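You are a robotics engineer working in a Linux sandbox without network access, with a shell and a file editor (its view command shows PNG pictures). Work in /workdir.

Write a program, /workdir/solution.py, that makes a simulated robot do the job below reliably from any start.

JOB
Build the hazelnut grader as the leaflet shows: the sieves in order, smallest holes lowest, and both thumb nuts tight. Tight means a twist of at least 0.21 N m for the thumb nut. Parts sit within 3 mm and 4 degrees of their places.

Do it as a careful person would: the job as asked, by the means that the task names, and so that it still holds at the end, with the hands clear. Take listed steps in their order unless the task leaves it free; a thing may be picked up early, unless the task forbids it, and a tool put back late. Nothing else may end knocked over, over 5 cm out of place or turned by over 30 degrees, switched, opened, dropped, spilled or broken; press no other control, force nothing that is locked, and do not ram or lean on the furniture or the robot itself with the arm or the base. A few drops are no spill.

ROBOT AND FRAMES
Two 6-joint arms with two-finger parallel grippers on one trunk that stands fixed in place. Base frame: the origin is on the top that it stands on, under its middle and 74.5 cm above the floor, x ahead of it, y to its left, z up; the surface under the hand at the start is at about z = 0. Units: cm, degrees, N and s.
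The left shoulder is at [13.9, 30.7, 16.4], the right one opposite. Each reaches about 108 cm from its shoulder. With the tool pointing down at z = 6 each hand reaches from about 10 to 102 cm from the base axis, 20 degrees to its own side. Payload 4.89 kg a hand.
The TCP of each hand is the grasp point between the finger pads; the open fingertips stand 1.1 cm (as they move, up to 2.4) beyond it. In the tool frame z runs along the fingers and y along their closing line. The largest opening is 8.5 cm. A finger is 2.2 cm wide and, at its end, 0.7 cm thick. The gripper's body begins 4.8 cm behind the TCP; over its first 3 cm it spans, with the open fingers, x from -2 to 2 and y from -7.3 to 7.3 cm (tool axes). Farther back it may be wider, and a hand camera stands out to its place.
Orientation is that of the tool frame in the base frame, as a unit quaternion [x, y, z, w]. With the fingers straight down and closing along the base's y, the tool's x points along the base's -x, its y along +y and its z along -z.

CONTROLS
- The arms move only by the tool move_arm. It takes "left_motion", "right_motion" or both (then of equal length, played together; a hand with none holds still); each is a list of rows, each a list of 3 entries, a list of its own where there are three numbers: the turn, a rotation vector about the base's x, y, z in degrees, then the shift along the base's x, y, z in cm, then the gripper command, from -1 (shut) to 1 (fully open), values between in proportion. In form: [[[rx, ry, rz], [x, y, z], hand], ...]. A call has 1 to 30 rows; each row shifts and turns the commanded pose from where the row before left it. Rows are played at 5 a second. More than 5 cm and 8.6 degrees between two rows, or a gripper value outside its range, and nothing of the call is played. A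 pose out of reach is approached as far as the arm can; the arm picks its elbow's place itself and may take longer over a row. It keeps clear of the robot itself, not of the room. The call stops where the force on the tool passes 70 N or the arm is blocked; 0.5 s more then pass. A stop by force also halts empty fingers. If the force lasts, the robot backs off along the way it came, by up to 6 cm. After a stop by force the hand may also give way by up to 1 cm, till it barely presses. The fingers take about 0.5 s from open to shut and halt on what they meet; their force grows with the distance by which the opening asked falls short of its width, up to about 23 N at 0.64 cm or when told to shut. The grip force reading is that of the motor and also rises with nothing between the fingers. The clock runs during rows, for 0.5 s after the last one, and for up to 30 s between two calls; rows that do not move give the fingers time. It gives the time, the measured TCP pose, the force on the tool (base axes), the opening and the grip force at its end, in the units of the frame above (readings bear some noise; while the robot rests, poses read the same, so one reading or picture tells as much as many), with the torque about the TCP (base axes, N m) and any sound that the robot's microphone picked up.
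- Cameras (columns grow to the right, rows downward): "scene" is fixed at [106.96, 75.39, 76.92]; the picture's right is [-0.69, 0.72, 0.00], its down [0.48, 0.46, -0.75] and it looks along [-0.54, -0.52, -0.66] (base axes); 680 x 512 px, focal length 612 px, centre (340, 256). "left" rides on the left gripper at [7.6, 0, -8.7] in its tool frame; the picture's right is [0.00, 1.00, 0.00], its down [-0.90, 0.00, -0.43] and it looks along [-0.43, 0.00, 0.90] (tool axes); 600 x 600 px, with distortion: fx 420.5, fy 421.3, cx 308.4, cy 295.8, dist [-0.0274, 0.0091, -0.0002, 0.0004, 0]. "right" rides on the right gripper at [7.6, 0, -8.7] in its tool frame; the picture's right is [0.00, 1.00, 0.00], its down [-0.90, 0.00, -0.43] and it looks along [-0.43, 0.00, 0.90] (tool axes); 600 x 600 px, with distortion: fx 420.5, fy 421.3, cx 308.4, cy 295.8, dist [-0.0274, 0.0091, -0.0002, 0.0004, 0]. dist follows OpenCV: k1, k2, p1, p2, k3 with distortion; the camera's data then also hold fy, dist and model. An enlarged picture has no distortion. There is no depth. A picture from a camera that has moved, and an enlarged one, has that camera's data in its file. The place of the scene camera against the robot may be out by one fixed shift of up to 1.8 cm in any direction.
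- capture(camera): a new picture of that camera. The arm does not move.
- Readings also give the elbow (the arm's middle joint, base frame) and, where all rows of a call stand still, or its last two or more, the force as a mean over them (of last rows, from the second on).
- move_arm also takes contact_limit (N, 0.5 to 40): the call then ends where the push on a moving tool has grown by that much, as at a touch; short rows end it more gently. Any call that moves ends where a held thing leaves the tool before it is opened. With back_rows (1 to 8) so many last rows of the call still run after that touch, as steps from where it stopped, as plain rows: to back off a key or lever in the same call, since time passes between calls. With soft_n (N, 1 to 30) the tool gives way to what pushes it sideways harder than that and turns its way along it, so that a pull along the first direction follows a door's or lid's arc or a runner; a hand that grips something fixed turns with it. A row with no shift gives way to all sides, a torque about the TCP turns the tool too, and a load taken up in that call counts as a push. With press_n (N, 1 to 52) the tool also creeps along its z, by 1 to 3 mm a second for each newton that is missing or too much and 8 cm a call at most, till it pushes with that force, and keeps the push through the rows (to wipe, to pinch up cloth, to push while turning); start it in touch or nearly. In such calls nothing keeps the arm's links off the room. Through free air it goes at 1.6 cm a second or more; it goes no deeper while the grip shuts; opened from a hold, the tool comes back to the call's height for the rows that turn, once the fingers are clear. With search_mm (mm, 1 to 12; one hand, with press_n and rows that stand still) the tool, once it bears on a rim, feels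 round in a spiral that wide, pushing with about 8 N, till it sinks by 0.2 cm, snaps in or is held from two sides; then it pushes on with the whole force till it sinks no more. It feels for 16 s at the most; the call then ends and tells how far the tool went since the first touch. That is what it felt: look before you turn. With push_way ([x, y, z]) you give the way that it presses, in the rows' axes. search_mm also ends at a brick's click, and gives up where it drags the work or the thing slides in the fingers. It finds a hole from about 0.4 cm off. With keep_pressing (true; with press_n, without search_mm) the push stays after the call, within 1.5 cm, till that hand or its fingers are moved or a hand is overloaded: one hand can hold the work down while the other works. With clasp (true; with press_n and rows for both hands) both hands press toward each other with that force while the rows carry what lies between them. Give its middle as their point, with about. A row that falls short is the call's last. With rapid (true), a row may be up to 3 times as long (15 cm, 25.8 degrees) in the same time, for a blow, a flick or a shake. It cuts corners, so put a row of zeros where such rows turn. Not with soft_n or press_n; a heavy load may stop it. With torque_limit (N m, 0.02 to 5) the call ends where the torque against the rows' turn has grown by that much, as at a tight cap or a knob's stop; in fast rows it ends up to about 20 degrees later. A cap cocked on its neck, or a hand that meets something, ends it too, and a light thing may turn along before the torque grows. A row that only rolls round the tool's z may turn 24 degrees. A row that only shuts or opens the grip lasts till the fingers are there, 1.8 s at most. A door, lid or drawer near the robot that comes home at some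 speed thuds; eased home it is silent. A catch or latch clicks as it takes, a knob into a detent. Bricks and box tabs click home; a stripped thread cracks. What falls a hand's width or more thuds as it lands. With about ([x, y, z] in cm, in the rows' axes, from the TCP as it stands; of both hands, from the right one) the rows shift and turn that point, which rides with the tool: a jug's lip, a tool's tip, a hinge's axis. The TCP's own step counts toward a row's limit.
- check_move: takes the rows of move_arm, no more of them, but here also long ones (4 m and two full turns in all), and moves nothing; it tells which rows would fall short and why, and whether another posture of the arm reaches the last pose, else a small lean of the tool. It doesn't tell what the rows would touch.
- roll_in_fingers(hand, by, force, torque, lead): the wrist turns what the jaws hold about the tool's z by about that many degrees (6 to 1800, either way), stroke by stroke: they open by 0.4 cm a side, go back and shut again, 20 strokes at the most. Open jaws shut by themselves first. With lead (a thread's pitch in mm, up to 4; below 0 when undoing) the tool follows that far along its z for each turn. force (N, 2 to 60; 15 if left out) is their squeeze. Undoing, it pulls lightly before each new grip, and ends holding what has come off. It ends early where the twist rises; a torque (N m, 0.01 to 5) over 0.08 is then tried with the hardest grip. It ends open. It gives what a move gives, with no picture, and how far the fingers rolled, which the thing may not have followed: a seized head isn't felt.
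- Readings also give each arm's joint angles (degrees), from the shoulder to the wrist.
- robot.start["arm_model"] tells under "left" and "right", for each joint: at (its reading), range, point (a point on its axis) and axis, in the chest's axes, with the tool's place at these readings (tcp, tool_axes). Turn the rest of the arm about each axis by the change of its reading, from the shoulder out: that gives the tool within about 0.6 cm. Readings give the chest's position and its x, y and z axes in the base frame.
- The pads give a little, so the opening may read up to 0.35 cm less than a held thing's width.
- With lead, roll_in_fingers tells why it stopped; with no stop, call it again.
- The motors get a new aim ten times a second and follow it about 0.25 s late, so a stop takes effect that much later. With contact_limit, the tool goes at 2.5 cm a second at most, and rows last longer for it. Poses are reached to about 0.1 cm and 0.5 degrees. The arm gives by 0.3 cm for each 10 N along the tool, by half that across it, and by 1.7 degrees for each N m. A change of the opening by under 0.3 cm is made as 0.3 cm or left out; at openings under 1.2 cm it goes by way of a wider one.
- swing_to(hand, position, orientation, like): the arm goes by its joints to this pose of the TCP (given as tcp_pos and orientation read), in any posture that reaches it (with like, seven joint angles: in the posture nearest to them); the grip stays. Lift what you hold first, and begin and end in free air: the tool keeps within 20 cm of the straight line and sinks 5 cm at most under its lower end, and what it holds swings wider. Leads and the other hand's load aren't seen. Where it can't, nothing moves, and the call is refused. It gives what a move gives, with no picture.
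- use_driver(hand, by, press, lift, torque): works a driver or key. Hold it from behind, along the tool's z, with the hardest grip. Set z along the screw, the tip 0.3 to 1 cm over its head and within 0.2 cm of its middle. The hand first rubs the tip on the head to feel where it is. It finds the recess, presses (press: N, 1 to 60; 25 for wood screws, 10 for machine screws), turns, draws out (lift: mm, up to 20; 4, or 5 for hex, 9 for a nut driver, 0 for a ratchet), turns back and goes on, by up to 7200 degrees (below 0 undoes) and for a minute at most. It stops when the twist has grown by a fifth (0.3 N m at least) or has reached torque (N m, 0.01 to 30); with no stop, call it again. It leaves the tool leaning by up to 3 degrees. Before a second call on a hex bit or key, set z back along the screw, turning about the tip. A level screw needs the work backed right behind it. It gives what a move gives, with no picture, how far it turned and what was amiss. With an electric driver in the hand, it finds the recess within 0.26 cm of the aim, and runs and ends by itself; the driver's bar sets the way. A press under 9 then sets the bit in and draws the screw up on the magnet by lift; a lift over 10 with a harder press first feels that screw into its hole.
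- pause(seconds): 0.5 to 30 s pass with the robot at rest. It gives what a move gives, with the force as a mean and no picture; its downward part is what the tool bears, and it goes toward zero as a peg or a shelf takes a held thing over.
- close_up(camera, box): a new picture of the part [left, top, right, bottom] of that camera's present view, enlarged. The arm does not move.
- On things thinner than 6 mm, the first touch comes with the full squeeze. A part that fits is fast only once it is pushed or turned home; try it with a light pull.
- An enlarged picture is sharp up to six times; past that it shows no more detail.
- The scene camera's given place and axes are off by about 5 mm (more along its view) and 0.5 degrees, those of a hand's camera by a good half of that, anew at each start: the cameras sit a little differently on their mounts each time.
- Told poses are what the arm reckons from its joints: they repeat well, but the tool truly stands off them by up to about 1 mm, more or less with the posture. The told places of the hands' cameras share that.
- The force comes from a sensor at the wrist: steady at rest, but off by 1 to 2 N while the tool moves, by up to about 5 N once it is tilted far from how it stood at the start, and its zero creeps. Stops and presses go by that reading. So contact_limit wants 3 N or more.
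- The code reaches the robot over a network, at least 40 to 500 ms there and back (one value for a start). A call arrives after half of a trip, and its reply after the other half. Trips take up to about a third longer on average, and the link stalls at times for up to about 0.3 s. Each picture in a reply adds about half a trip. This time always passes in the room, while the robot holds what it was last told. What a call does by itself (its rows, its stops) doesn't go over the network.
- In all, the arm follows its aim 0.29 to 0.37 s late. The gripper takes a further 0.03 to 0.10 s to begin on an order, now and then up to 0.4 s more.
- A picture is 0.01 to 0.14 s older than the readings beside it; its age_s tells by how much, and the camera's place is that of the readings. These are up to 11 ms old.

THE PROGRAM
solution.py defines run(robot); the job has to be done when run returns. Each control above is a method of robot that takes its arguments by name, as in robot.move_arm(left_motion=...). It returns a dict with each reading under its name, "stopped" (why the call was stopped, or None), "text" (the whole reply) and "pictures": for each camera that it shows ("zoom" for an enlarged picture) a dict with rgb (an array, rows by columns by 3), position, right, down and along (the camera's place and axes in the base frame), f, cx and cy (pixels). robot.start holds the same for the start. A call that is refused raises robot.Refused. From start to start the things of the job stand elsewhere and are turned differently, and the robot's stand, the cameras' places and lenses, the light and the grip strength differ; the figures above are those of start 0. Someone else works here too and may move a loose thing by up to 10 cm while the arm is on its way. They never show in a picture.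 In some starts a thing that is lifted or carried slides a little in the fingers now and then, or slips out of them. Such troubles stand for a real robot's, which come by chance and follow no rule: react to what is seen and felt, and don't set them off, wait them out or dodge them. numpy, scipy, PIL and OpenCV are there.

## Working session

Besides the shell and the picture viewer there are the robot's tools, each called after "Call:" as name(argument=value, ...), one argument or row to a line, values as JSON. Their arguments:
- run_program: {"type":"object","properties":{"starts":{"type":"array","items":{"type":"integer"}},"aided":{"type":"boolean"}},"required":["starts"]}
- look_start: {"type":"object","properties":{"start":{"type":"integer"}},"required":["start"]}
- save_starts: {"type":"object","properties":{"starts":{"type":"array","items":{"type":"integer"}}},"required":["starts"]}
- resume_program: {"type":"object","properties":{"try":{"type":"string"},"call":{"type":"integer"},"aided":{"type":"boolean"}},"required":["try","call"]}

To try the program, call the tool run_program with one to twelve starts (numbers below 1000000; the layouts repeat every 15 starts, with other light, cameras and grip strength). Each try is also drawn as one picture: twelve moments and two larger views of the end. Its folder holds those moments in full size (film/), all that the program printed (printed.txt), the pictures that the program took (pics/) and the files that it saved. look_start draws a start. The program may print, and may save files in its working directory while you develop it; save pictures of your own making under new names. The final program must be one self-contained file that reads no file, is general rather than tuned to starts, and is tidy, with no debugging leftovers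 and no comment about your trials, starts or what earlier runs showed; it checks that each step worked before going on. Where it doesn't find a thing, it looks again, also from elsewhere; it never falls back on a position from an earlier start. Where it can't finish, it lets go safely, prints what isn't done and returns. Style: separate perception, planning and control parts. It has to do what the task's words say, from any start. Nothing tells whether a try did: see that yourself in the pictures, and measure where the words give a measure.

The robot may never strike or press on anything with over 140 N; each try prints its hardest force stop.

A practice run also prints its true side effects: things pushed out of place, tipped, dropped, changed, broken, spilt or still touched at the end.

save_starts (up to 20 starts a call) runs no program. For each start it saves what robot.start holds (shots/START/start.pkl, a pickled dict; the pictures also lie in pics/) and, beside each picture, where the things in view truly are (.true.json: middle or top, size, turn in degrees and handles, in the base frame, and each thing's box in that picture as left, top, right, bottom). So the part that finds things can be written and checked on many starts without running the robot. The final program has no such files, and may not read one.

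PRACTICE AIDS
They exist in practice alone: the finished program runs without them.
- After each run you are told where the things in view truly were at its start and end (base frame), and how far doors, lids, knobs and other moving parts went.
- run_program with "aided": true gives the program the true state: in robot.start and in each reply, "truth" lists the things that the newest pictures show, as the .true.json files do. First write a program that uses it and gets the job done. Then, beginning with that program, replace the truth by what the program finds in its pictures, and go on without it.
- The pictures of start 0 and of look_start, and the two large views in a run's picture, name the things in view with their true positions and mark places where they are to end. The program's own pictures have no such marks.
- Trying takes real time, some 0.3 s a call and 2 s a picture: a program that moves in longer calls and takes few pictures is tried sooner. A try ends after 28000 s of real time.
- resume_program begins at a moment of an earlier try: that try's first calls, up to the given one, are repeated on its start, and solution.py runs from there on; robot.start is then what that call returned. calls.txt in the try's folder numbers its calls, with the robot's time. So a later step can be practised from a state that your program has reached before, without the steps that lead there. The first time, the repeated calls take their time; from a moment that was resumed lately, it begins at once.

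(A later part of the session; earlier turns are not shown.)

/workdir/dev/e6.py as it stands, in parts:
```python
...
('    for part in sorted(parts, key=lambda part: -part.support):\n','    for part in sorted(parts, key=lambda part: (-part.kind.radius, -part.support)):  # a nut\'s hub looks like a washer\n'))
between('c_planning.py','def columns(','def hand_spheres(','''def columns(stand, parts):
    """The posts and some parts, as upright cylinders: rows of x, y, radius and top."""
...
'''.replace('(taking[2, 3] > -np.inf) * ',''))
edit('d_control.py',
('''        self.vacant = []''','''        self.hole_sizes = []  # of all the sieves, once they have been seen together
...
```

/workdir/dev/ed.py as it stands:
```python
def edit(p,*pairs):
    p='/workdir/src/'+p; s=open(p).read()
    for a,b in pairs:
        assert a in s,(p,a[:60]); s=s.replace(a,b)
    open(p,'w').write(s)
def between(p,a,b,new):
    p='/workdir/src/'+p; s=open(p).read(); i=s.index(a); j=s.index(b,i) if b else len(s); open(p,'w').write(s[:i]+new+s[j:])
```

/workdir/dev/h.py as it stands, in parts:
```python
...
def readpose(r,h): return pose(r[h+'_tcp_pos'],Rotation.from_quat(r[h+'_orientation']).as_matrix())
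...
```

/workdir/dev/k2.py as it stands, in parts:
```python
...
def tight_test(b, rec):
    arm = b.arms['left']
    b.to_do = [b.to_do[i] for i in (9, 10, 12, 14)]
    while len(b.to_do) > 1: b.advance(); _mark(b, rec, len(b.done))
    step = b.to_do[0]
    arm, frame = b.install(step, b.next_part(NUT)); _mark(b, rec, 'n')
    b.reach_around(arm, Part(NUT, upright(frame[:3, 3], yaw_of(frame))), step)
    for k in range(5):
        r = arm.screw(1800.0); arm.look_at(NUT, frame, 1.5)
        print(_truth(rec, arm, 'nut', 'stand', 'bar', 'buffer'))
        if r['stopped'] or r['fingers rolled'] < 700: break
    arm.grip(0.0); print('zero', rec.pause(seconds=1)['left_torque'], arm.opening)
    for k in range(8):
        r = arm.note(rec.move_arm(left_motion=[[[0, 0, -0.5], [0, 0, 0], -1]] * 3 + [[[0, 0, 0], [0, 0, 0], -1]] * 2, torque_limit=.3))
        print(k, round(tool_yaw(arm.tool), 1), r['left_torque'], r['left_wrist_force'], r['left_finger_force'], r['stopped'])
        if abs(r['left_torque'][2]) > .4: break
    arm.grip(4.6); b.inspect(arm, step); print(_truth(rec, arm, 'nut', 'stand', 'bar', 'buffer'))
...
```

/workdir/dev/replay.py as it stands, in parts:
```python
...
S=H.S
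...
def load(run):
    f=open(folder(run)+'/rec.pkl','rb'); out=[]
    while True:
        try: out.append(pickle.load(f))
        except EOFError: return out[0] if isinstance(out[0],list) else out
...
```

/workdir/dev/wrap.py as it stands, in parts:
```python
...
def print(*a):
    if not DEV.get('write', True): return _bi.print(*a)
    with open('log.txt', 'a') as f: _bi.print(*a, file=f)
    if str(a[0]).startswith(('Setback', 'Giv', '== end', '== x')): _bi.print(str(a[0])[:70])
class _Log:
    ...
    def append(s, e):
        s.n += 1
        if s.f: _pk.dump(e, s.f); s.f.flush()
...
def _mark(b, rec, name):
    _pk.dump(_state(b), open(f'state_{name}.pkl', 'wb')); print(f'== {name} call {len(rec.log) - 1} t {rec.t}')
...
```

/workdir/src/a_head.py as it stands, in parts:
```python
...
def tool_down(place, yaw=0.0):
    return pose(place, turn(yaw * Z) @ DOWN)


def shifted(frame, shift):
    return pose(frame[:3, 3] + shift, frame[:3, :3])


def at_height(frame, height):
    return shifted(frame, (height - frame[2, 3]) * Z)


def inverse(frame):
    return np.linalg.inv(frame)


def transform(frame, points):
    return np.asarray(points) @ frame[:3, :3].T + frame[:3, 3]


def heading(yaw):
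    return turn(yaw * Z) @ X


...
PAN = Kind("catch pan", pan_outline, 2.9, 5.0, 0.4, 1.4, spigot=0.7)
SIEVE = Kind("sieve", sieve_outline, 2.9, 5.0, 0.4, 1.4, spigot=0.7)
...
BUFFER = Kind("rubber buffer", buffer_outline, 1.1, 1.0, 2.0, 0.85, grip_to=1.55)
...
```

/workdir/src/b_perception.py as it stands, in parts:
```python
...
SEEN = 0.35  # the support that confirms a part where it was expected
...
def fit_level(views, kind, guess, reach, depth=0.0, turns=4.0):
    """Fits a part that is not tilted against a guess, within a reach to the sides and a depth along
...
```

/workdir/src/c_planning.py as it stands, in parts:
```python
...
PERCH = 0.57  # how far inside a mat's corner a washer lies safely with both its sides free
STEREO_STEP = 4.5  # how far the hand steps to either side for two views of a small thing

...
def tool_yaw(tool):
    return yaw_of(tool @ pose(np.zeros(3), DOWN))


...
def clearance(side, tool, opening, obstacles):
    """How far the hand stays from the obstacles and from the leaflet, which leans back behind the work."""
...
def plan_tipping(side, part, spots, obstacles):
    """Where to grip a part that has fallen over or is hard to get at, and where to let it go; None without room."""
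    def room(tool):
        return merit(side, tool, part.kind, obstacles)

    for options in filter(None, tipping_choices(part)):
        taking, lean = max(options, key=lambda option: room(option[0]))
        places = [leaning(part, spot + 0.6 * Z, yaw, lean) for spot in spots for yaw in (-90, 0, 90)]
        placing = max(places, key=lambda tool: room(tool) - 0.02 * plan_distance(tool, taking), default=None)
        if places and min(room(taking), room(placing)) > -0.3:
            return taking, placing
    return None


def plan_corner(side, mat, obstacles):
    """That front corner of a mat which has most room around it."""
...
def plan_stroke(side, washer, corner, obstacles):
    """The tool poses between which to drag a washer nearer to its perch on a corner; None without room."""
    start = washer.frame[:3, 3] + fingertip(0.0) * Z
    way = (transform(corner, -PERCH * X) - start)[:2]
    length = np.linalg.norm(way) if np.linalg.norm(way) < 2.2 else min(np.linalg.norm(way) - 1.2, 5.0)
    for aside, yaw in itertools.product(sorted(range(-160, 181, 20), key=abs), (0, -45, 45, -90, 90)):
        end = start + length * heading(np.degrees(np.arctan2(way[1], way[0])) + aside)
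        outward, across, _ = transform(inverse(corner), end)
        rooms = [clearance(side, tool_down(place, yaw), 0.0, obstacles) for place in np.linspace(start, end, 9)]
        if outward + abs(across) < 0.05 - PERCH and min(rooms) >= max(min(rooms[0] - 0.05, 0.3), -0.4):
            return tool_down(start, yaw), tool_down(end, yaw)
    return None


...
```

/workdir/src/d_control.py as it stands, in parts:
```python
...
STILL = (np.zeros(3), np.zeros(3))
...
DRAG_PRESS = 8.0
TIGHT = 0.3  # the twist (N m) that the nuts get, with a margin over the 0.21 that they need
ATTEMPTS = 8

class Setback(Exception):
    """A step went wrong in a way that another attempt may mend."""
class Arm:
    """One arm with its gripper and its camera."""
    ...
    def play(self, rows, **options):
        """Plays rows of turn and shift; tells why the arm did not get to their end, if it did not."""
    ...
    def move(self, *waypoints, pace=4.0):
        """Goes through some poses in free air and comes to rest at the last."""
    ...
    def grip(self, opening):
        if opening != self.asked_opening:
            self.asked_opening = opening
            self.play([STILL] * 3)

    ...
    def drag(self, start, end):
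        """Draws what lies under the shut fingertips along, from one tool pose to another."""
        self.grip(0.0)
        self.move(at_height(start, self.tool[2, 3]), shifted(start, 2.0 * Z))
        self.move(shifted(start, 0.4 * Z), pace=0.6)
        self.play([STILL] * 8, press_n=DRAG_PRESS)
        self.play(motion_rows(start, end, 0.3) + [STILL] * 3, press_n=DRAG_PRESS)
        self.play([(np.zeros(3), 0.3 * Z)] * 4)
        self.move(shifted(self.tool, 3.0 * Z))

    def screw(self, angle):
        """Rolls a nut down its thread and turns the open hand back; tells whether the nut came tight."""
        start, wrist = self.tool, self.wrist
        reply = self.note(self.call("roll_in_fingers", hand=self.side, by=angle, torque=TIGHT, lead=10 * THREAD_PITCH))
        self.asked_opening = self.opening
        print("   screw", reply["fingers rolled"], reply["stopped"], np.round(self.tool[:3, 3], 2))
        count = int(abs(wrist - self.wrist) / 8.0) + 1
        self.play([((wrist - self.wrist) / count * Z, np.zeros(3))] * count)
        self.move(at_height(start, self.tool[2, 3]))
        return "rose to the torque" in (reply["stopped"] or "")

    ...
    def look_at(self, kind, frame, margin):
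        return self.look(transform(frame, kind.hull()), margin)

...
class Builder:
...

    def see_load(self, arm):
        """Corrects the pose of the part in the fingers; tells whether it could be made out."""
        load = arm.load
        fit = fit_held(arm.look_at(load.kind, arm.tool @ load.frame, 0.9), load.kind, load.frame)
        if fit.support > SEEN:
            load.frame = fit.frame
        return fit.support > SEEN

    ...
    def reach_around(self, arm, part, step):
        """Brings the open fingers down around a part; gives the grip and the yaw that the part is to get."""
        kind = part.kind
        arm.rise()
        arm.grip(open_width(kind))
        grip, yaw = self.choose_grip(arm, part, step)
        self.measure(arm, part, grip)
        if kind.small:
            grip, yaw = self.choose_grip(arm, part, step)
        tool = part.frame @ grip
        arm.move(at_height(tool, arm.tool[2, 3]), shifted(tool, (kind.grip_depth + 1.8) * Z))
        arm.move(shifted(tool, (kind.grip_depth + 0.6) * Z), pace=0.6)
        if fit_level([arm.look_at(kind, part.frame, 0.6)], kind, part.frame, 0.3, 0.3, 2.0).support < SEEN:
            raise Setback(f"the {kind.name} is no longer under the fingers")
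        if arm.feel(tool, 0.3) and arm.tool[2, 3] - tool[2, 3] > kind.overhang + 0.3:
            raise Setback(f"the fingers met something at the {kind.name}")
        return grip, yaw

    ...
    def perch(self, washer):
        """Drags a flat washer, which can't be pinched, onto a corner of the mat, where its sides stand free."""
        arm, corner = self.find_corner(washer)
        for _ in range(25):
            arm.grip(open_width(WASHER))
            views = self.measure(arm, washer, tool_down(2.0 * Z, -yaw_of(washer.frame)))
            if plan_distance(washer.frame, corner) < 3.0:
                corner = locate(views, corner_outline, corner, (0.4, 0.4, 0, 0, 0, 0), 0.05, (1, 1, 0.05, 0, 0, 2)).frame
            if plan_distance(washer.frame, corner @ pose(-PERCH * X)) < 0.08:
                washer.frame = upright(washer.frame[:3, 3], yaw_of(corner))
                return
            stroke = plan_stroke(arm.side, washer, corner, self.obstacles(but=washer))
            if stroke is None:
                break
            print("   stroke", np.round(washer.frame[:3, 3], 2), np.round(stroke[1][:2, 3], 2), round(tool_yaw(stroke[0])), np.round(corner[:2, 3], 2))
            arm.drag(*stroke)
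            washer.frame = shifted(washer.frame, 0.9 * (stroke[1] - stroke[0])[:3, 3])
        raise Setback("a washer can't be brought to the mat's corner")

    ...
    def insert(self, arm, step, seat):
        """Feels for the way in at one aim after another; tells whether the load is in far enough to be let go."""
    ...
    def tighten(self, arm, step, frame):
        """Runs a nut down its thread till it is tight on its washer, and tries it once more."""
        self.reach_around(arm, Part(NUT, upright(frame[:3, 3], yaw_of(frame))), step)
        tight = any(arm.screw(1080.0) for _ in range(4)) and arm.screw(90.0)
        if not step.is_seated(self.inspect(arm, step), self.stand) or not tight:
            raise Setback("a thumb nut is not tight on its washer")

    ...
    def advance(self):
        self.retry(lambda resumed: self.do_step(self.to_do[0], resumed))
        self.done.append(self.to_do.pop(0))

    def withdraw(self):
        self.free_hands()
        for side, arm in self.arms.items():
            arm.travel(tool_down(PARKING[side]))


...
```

```bash
cd /workdir && cat > dev/w4.py <<'E'
import sys; sys.path.insert(0,'/workdir/dev')
from replay import *
run,a,b=sys.argv[1],int(sys.argv[2]),int(sys.argv[3]); log=load(run)
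for i in range(a,b):
    nm,k,r=log[i]
    if nm=='move_arm' and 'left_motion' in k and r['left_tcp_pos'][2]<4.2:
        T=H.readpose(r,'left'); print(i,r['left_tcp_pos'],'%.0f'%S.tool_yaw(T),'w',r['left_grip_width'],'F',r['left_wrist_force'],'P' if 'press_n' in k else '',(r['stopped'] or '')[:20],[(t['name'][:3],t['centre'],t['tilt']) for t in r['truth'] if ('mat' in t['name'] and t['centre'][1]>20) or ('washer' in t['name'] and t['centre'][2]<5 and 'block' not in t['name'] and 'rest' not in t['name'])])
E
python dev/w4.py 21_32 400 450; echo; python dev/w4.py 21_26 580 635; python - <<'E'
import sys; sys.path.insert(0,'/workdir/dev')
from replay import *
log=load('21_32'); print([(t['name'],t['centre']) for t in log[400][2]['truth']])
E
```

```text
425 [48.97, 40.52, 3.73] -0 w 0.0 F [-0.3, 0.9, 0.8]   [('was', [48.9, 40.5, 0.9], 0)]
426 [48.99, 40.54, 3.31] -0 w 0.0 F [-1.0, 0.1, 6.6] P  [('was', [48.9, 40.5, 0.9], 0)]
427 [52.24, 44.41, 3.29] -0 w 0.0 F [-1.3, -1.2, 7.3] P  [('was', [52.0, 44.0, 0.9], 0)]
437 [52.04, 44.0, 3.8] -0 w 0.0 F [0.0, 1.0, 0.4]   [('was', [52.0, 44.0, 0.9], 0)]
438 [52.03, 43.99, 3.31] -0 w 0.0 F [-2.1, -0.1, 9.4] P  [('was', [52.0, 44.0, 0.9], 0)]
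439 [55.04, 47.9, 3.31] -0 w 0.0 F [-2.1, -1.0, 9.5] P  [('was', [54.8, 47.6, 0.9], 0)]
449 [54.75, 47.59, 3.81] -0 w 0.0 F [0.0, 0.6, 0.7]   [('was', [59.9, 50.6, 0.9], 0)]

586 [62.83, 56.92, 3.74] 0 w 0.0 F [-0.9, 0.3, -0.6]   [('was', [62.8, 56.9, 0.9], 0)]
587 [62.82, 56.94, 3.34] 0 w 0.0 F [-2.8, -0.8, 8.7] P  [('was', [62.8, 56.9, 0.9], 0)]
588 [64.9, 59.96, 3.34] 0 w 0.0 F [-3.4, -2.0, 7.7] P  [('was', [64.8, 59.8, 0.9], 0)]
598 [64.77, 59.79, 3.73] 0 w 0.0 F [-0.7, -0.4, -0.9]   [('was', [64.8, 59.8, 0.9], 0)]
599 [64.76, 59.77, 3.34] 0 w 0.0 F [-2.5, -1.0, 7.0] P  [('was', [64.8, 59.8, 0.9], 0)]
600 [65.48, 60.92, 3.36] 0 w 0.0 F [-1.4, -2.5, 7.8] P  [('was', [65.5, 60.9, 0.9], 0)]
601 [65.43, 61.05, 4.13] 0 w 0.0 F [-1.1, 0.6, -1.8]   [('was', [65.5, 60.9, 0.9], 0)]
610 [65.53, 60.99, 3.71] 0 w 0.0 F [-0.4, 0.4, -0.6]   [('was', [65.5, 60.9, 0.9], 0)]
611 [65.56, 61.0, 3.35] 0 w 0.0 F [-3.2, -1.1, 8.7] P  [('was', [65.5, 61.0, 0.9], 0)]
612 [65.56, 61.01, 3.35] 0 w 0.0 F [-1.2, -2.8, 8.6] P  [('was', [65.5, 61.0, 0.9], 0)]
622 [65.51, 60.99, 3.71] 0 w 0.0 F [-0.8, 0.2, -0.7]   [('was', [65.5, 61.0, 0.9], 0)]
623 [65.54, 61.0, 3.35] 0 w 0.0 F [-3.6, -1.1, 9.0] P  [('was', [65.5, 61.0, 0.9], 0)]
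624 [65.53, 61.01, 3.35] 0 w 0.0 F [-1.0, -2.7, 8.9] P  [('was', [65.5, 61.0, 0.9], 0)]
[('sieve stand', [47.1, 15.2, 13.0]), ('catch pan', [47.0, 15.2, 3.1]), ('sieve', [47.1, 15.2, 5.3]), ('sieve', [47.1, 15.2, 7.5]), ('sieve', [47.1, 15.2, 9.7]), ('sieve', [47.0, 15.2, 11.9]), ('sieve', [47.0, 15.2, 14.1]), ('sieve', [47.0, 15.2, 16.3]), ('sieve', [47.0, 15.2, 18.5]), ('sieve lid', [47.1, 15.2, 20.6]), ('clamp bar', [47.1, 15.2, 22.6]), ('rubber buffer', [47.0, 7.4, 23.6]), ('washer', [46.9, 7.4, 24.2]), ('rubber buffer', [47.2, 23.0, 23.6]), ('washer', [48.9, 40.5, 0.9]), ('thumb nut', [61.9, 31.5, 1.5])]
```

```bash
cd /workdir && python - <<'E'
import sys; sys.path.insert(0,'/workdir/dev')
from replay import *
for run in range(26,38):
    log=load(f'21_{run}'); out=[]
    for i,(nm,k,r) in enumerate(log):
        if 'press_n' in k and len(k['left_motion'])==8 and not any(np.any(row[1]) for row in k['left_motion']):
            p=np.array(r['left_tcp_pos']); w=[np.hypot(*(np.array(t['centre'])-p)[:2]) for t in r['truth'] if t['name']=='washer' and t['centre'][2]<1.2]
            out.append(f"{p[2]:.2f}"+('' if w and min(w)<1 else f'!{i}' if w else '?'))
    print(run,*out)
E
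python dev/w4.py 21_32 450 452;  python dev/replay.py 21_32 440 450 washer | cut -c1-75,150-330
```

```text
26 3.35 3.35 3.36 3.35 3.35 3.34 3.34 3.35 3.35 3.33 3.34
27 3.36 3.38 3.39 3.37 3.37
28 3.32 3.32 3.34 3.33 3.33 3.34 3.32 3.33 3.35 3.34 3.34 3.33 3.36
29 3.32 3.31 3.30 3.30 3.30 3.31
30 3.31 3.33 3.32 3.35 3.33 3.34 3.33
31
32 3.31 3.31 3.14!450 3.30 3.28 3.30 3.31 3.29 3.31 3.30 3.27 3.28 3.30
33 3.27 3.28 3.26 3.24 3.08!482 3.27 3.25 3.24 3.24
34 3.34 3.33 3.32 3.30 3.29
35 3.33 3.35 3.34 3.34
36 3.32 3.32 3.31 3.32 3.33
37 3.98 3.97 3.34 3.35 3.34 3.34 3.34
450 [54.76, 47.59, 3.14] -0 w 0.0 F [-2.1, -0.1, 9.0] P  [('was', [59.9, 50.6, 0.9], 0)]
451 [57.82, 51.42, 3.14] -0 w 0.0 F [-3.0, -2.5, 7.8] P  [('was', [61.9, 53.1, 0.9], 0)]
440 move_ l 935.1 [55.06, 47.96, 4.23] yaw -0.3 tilt 0.0 w 0.0 F [0.1, 0.5,.2, 24.3]), ('washer', [54.8, 47.6, 0.9], 89.0, 0, [0.8, 1.0])]
441 move_ l 936.7 [55.04, 47.95, 7.25] yaw -0.3 tilt 0.0 w 0.0 F [0.1, 0.6,2, 24.3]), ('washer', [54.8, 47.6, 0.9], 89.0, 0, [0.8, 1.0])]
442 move_ l 938.3 [55.04, 47.95, 7.25] yaw -0.3 tilt 0.0 w 3.39 F [0.1, 0.6.2, 24.3]), ('washer', [54.8, 47.6, 0.9], 89.0, 0, [0.8, 1.0])]
443 move_ l 943.0 [54.9, 43.01, 7.93] yaw -0.3 tilt 0.0 w 3.39 F [0.2, 0.9,2, 24.3]), ('washer', [54.8, 47.6, 0.9], 89.0, 0, [0.8, 1.0])]
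444 close_up l [356, 230, 480, 355] [('washer', [46.9, 7.4, 24.2], 89.0, 0,
445 move_ l 945.3 [54.79, 52.06, 8.04] yaw -0.3 tilt 0.0 w 3.39 F [0.0, 0.14.2, 24.3]), ('washer', [54.8, 47.6, 0.9], 89.0, 0, [0.8, 1.0])]
446 close_up l [141, 235, 264, 358] [('washer', [46.9, 7.4, 24.2], 89.0, 0,
447 move_ l 948.1 [54.8, 52.05, 8.04] yaw -0.3 tilt 0.0 w 0.0 F [-0.1, 0.1,.2, 24.3]), ('washer', [54.8, 47.6, 0.9], 89.0, 0, [0.8, 1.0])]
448 move_ l 950.3 [54.91, 47.62, 5.34] yaw -0.3 tilt 0.0 w 0.0 F [0.1, 0.4,2, 24.3]), ('washer', [59.9, 50.6, 0.9], 89.0, 0, [0.8, 1.0])]
449 move_ l 952.4 [54.75, 47.59, 3.81] yaw -0.3 tilt 0.0 w 0.0 F [0.0, 0.6,2, 24.3]), ('washer', [59.9, 50.6, 0.9], 89.0, 0, [0.8, 1.0])]
450 move_ l 954.8 [54.76, 47.59, 3.14] yaw -0.3 tilt 0.0 w 0.0 F [-2.1, -0.4.2, 24.3]), ('washer', [59.9, 50.6, 0.9], 89.0, 0, [0.8, 0.9])]
```

```bash
cd /workdir && cat > dev/e7.py <<'E'
import sys; sys.path.insert(0,'/workdir/dev')
from ed import *
between('c_planning.py','    for aside, yaw in itertools.product(sorted(range(-160','    return None\n\n\ndef raised_clear','''    yaw = max((0, -45, 45, -90, 90), key=lambda each: min(clearance(side, tool_down(start, each), 0.0, obstacles), 0.3))
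    for aside in sorted(range(-160, 181, 20), key=abs):
        direction = heading(np.degrees(np.arctan2(way[1], way[0])) + aside)
        outward, across, _ = transform(inverse(corner), start + length * direction)
        rooms = [clearance(side, tool_down(start + along * direction, yaw), 0.0, obstacles) for along in np.linspace(0, length, 9)]
        if outward + abs(across) < 0.05 - PERCH and min(rooms) >= max(min(rooms[0] - 0.05, 0.3), -0.4):
            return tool_down(start, yaw), tool_down(start + (length + DRAG_LAG) * direction, yaw)
''')
edit('c_planning.py',('STEREO_STEP = 4.5','DRAG_LAG = 0.08  # how far a dragged washer stays behind the hand\'s aim\nSTEREO_STEP = 4.5'))
edit('d_control.py',
('''        self.grip(0.0)
        self.move(at_height(start, self.tool[2, 3]), shifted(start, 2.0 * Z))
        self.move(shifted(start, 0.4 * Z), pace=0.6)
        self.play([STILL] * 8, press_n=DRAG_PRESS)
''','''        self.move(shifted(start, 0.4 * Z), pace=0.6)
        self.play([STILL] * 8, press_n=DRAG_PRESS)
        if self.tool[2, 3] - start[2, 3] > 0.4:
            raise Setback("the fingertips met something")
'''),
('TIGHT = 0.3  # the twist (N m) that the nuts get, with a margin over the 0.21 that they need\n',
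 'TIGHT = 0.27  # the twist (N m) that a nut has to bear, with a margin over the 0.21 that it needs\nFIRM = 0.35  # the twist at which the pads begin to slip on a nut\n'),
('def screw(self, angle):\n        """Rolls a nut down its thread and turns the open hand back; tells whether the nut came tight."""',
 'def screw(self, angle, twist):\n        """Rolls a nut down its thread and turns the open hand back; tells whether the twist was reached."""'),
('torque=TIGHT','torque=twist'),
('''        if fit_level([arm.look_at(kind, part.frame, 0.6)], kind, part.frame, 0.3, 0.3, 2.0).support < SEEN:
            raise Setback(f"the {kind.name} is no longer under the fingers")
''','''        self.make_sure_of(arm, part)
'''),
('''    def see_load(self, arm):''','''    def make_sure_of(self, arm, part):
        """A last look at a part that the fingers are about to touch."""
        view = arm.look_at(part.kind, part.frame, 0.6)
        if fit_level([view], part.kind, part.frame, 0.3, 0.3, 2.0).support < SEEN:
            raise Setback(f"the {part.kind.name} is no longer under the fingers")

    def see_load(self, arm):'''),
('''            arm.drag(*stroke)
''','''            arm.grip(0.0)
            arm.move(at_height(stroke[0], arm.tool[2, 3]), shifted(stroke[0], 2.5 * Z))
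            self.make_sure_of(arm, washer)
            arm.drag(*stroke)
'''),
('''        """Runs a nut down its thread till it is tight on its washer, and tries it once more."""''',
 '''        """Runs a nut down its thread onto its washer, pulls it up firmly and tries whether it holds."""'''),
('''        tight = any(arm.screw(1080.0) for _ in range(4)) and arm.screw(90.0)
''','''        if any(arm.screw(1080.0, TIGHT) for _ in range(4)):
            for _ in range(2):
                arm.screw(60.0, FIRM)
        tight = arm.screw(30.0, TIGHT)
'''),
)
E
python dev/e7.py; python dev/replay.py 21_33 478 482 washer | sed 's/yaw.*\(was.\{30\}\).*\(was.\{30\}\).*/\2/'
cat > dev/k7.py <<'E'
FULL = True
LAYOUT_X = [43.54, 51.9, 41.67, 51.02, 44.51, 43.13, 51.82, 44.22, 47.98, 55.22, 47.53, 54.65, 44.96, 56.27, 40.72]
def _truth(rec, *names):
    r = rec.pause(seconds=.5)
    return [(t['name'][:6], t['centre'], t['yaw'], t['tilt']) for t in r.get('truth', []) if any(n in t['name'] for n in names)]
def arm_drop(b, rec, choose):
    """opens the fingers once, at the row of a carry that choose(positions of the load) gives"""
    armed = [True]
    for arm in b.arms.values():
        def call(control, arm=arm, **k):
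            key = arm.side + '_motion'
            if control == 'move_arm' and arm.load and armed[0] and 'contact_limit' not in k and len(k[key]) > 9:
                at = (arm.tool @ arm.load.frame)[:3, 3] + np.cumsum([r[1] for r in k[key]], axis=0)
                i = choose(at)
                if i is not None:
                    w = 2 * (arm.load.kind.grip_width + .9) / 8.5 - 1; name = arm.load.kind.name
                    k[key] = ([[a, s, h if j < i else w] for j, (a, s, h) in enumerate(k[key][:i + 2])] + [[[0] * 3, [0] * 3, w]] * 5)[:30]
                    armed[0] = False; r = Arm.call(arm, control, **k); print('   DROP', name, i, r[arm.side + '_tcp_pos'], len(rec.log)); arm.asked_opening = r[arm.side + '_grip_width']; return r
            return Arm.call(arm, control, **k)
        arm.call = call
    return armed
def over_others(b, rng):
    def choose(at):
        others = [p.frame[:2, 3] for p in b.loose if not p.kind.small]
        ok = [i for i, p in enumerate(at) if p[2] > 26 and others and min(np.linalg.norm(p[:2] - o) for o in others) < 7 and i < 23]
        return int(rng.choice(ok)) if ok else None
    return choose
def anywhere_level(rng):
    def choose(at):
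        ok = [i for i in range(1, min(len(at), 23)) if at[i][2] > 26 and np.linalg.norm((at[i] - at[i - 1])[:2]) > 1]
        return int(rng.choice(ok)) if ok else None
    return choose
def hook(b, rec):
    lay = int(np.argmin(np.abs(np.array(LAYOUT_X) - rec.start['left_tcp_pos'][0]))); rng = np.random.default_rng(lay + SEED); print('layout', lay); drops = 0
    while b.to_do and b.to_do[0].kind is not BUFFER and drops < 4:
        step = b.to_do[0]
        armed = arm_drop(b, rec, over_others(b, rng) if (lay + len(b.done)) % 3 and step.kind in (PAN, SIEVE) else anywhere_level(rng))
        try: b.advance(); _mark(b, rec, len(b.done)); drops += not armed[0]
        except Setback as s:
            print('Giving up', s); _mark(b, rec, f'f{len(b.done)}'); break
    b.withdraw(); _mark(b, rec, 'end')
SEED = 0
E
python dev/build.py attempts=3 hook=dev/k7.py
```

```text
478 close_up l [137, 235, 259, 357] [('washer', [64.7, 59.9, 0.9], 113.0, 180, [0.8, 1.0]), ('washer', [46.1, 7.5, 24.2], 89.0, 0, [24.2, 24.3])]
479 move_ l 1205.0 [64.56, 64.34, 7.97] washer', [46.1, 7.5, 24.2], 89.0,
480 move_ l 1207.6 [64.63, 59.87, 5.34] washer', [46.1, 7.5, 24.2], 89.0,
481 move_ l 1210.0 [64.64, 59.87, 3.76] washer', [46.1, 7.5, 24.2], 89.0,
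482 move_ l 1212.8 [64.66, 59.91, 3.08] washer', [46.1, 7.5, 24.2], 89.0,
1855 lines
```

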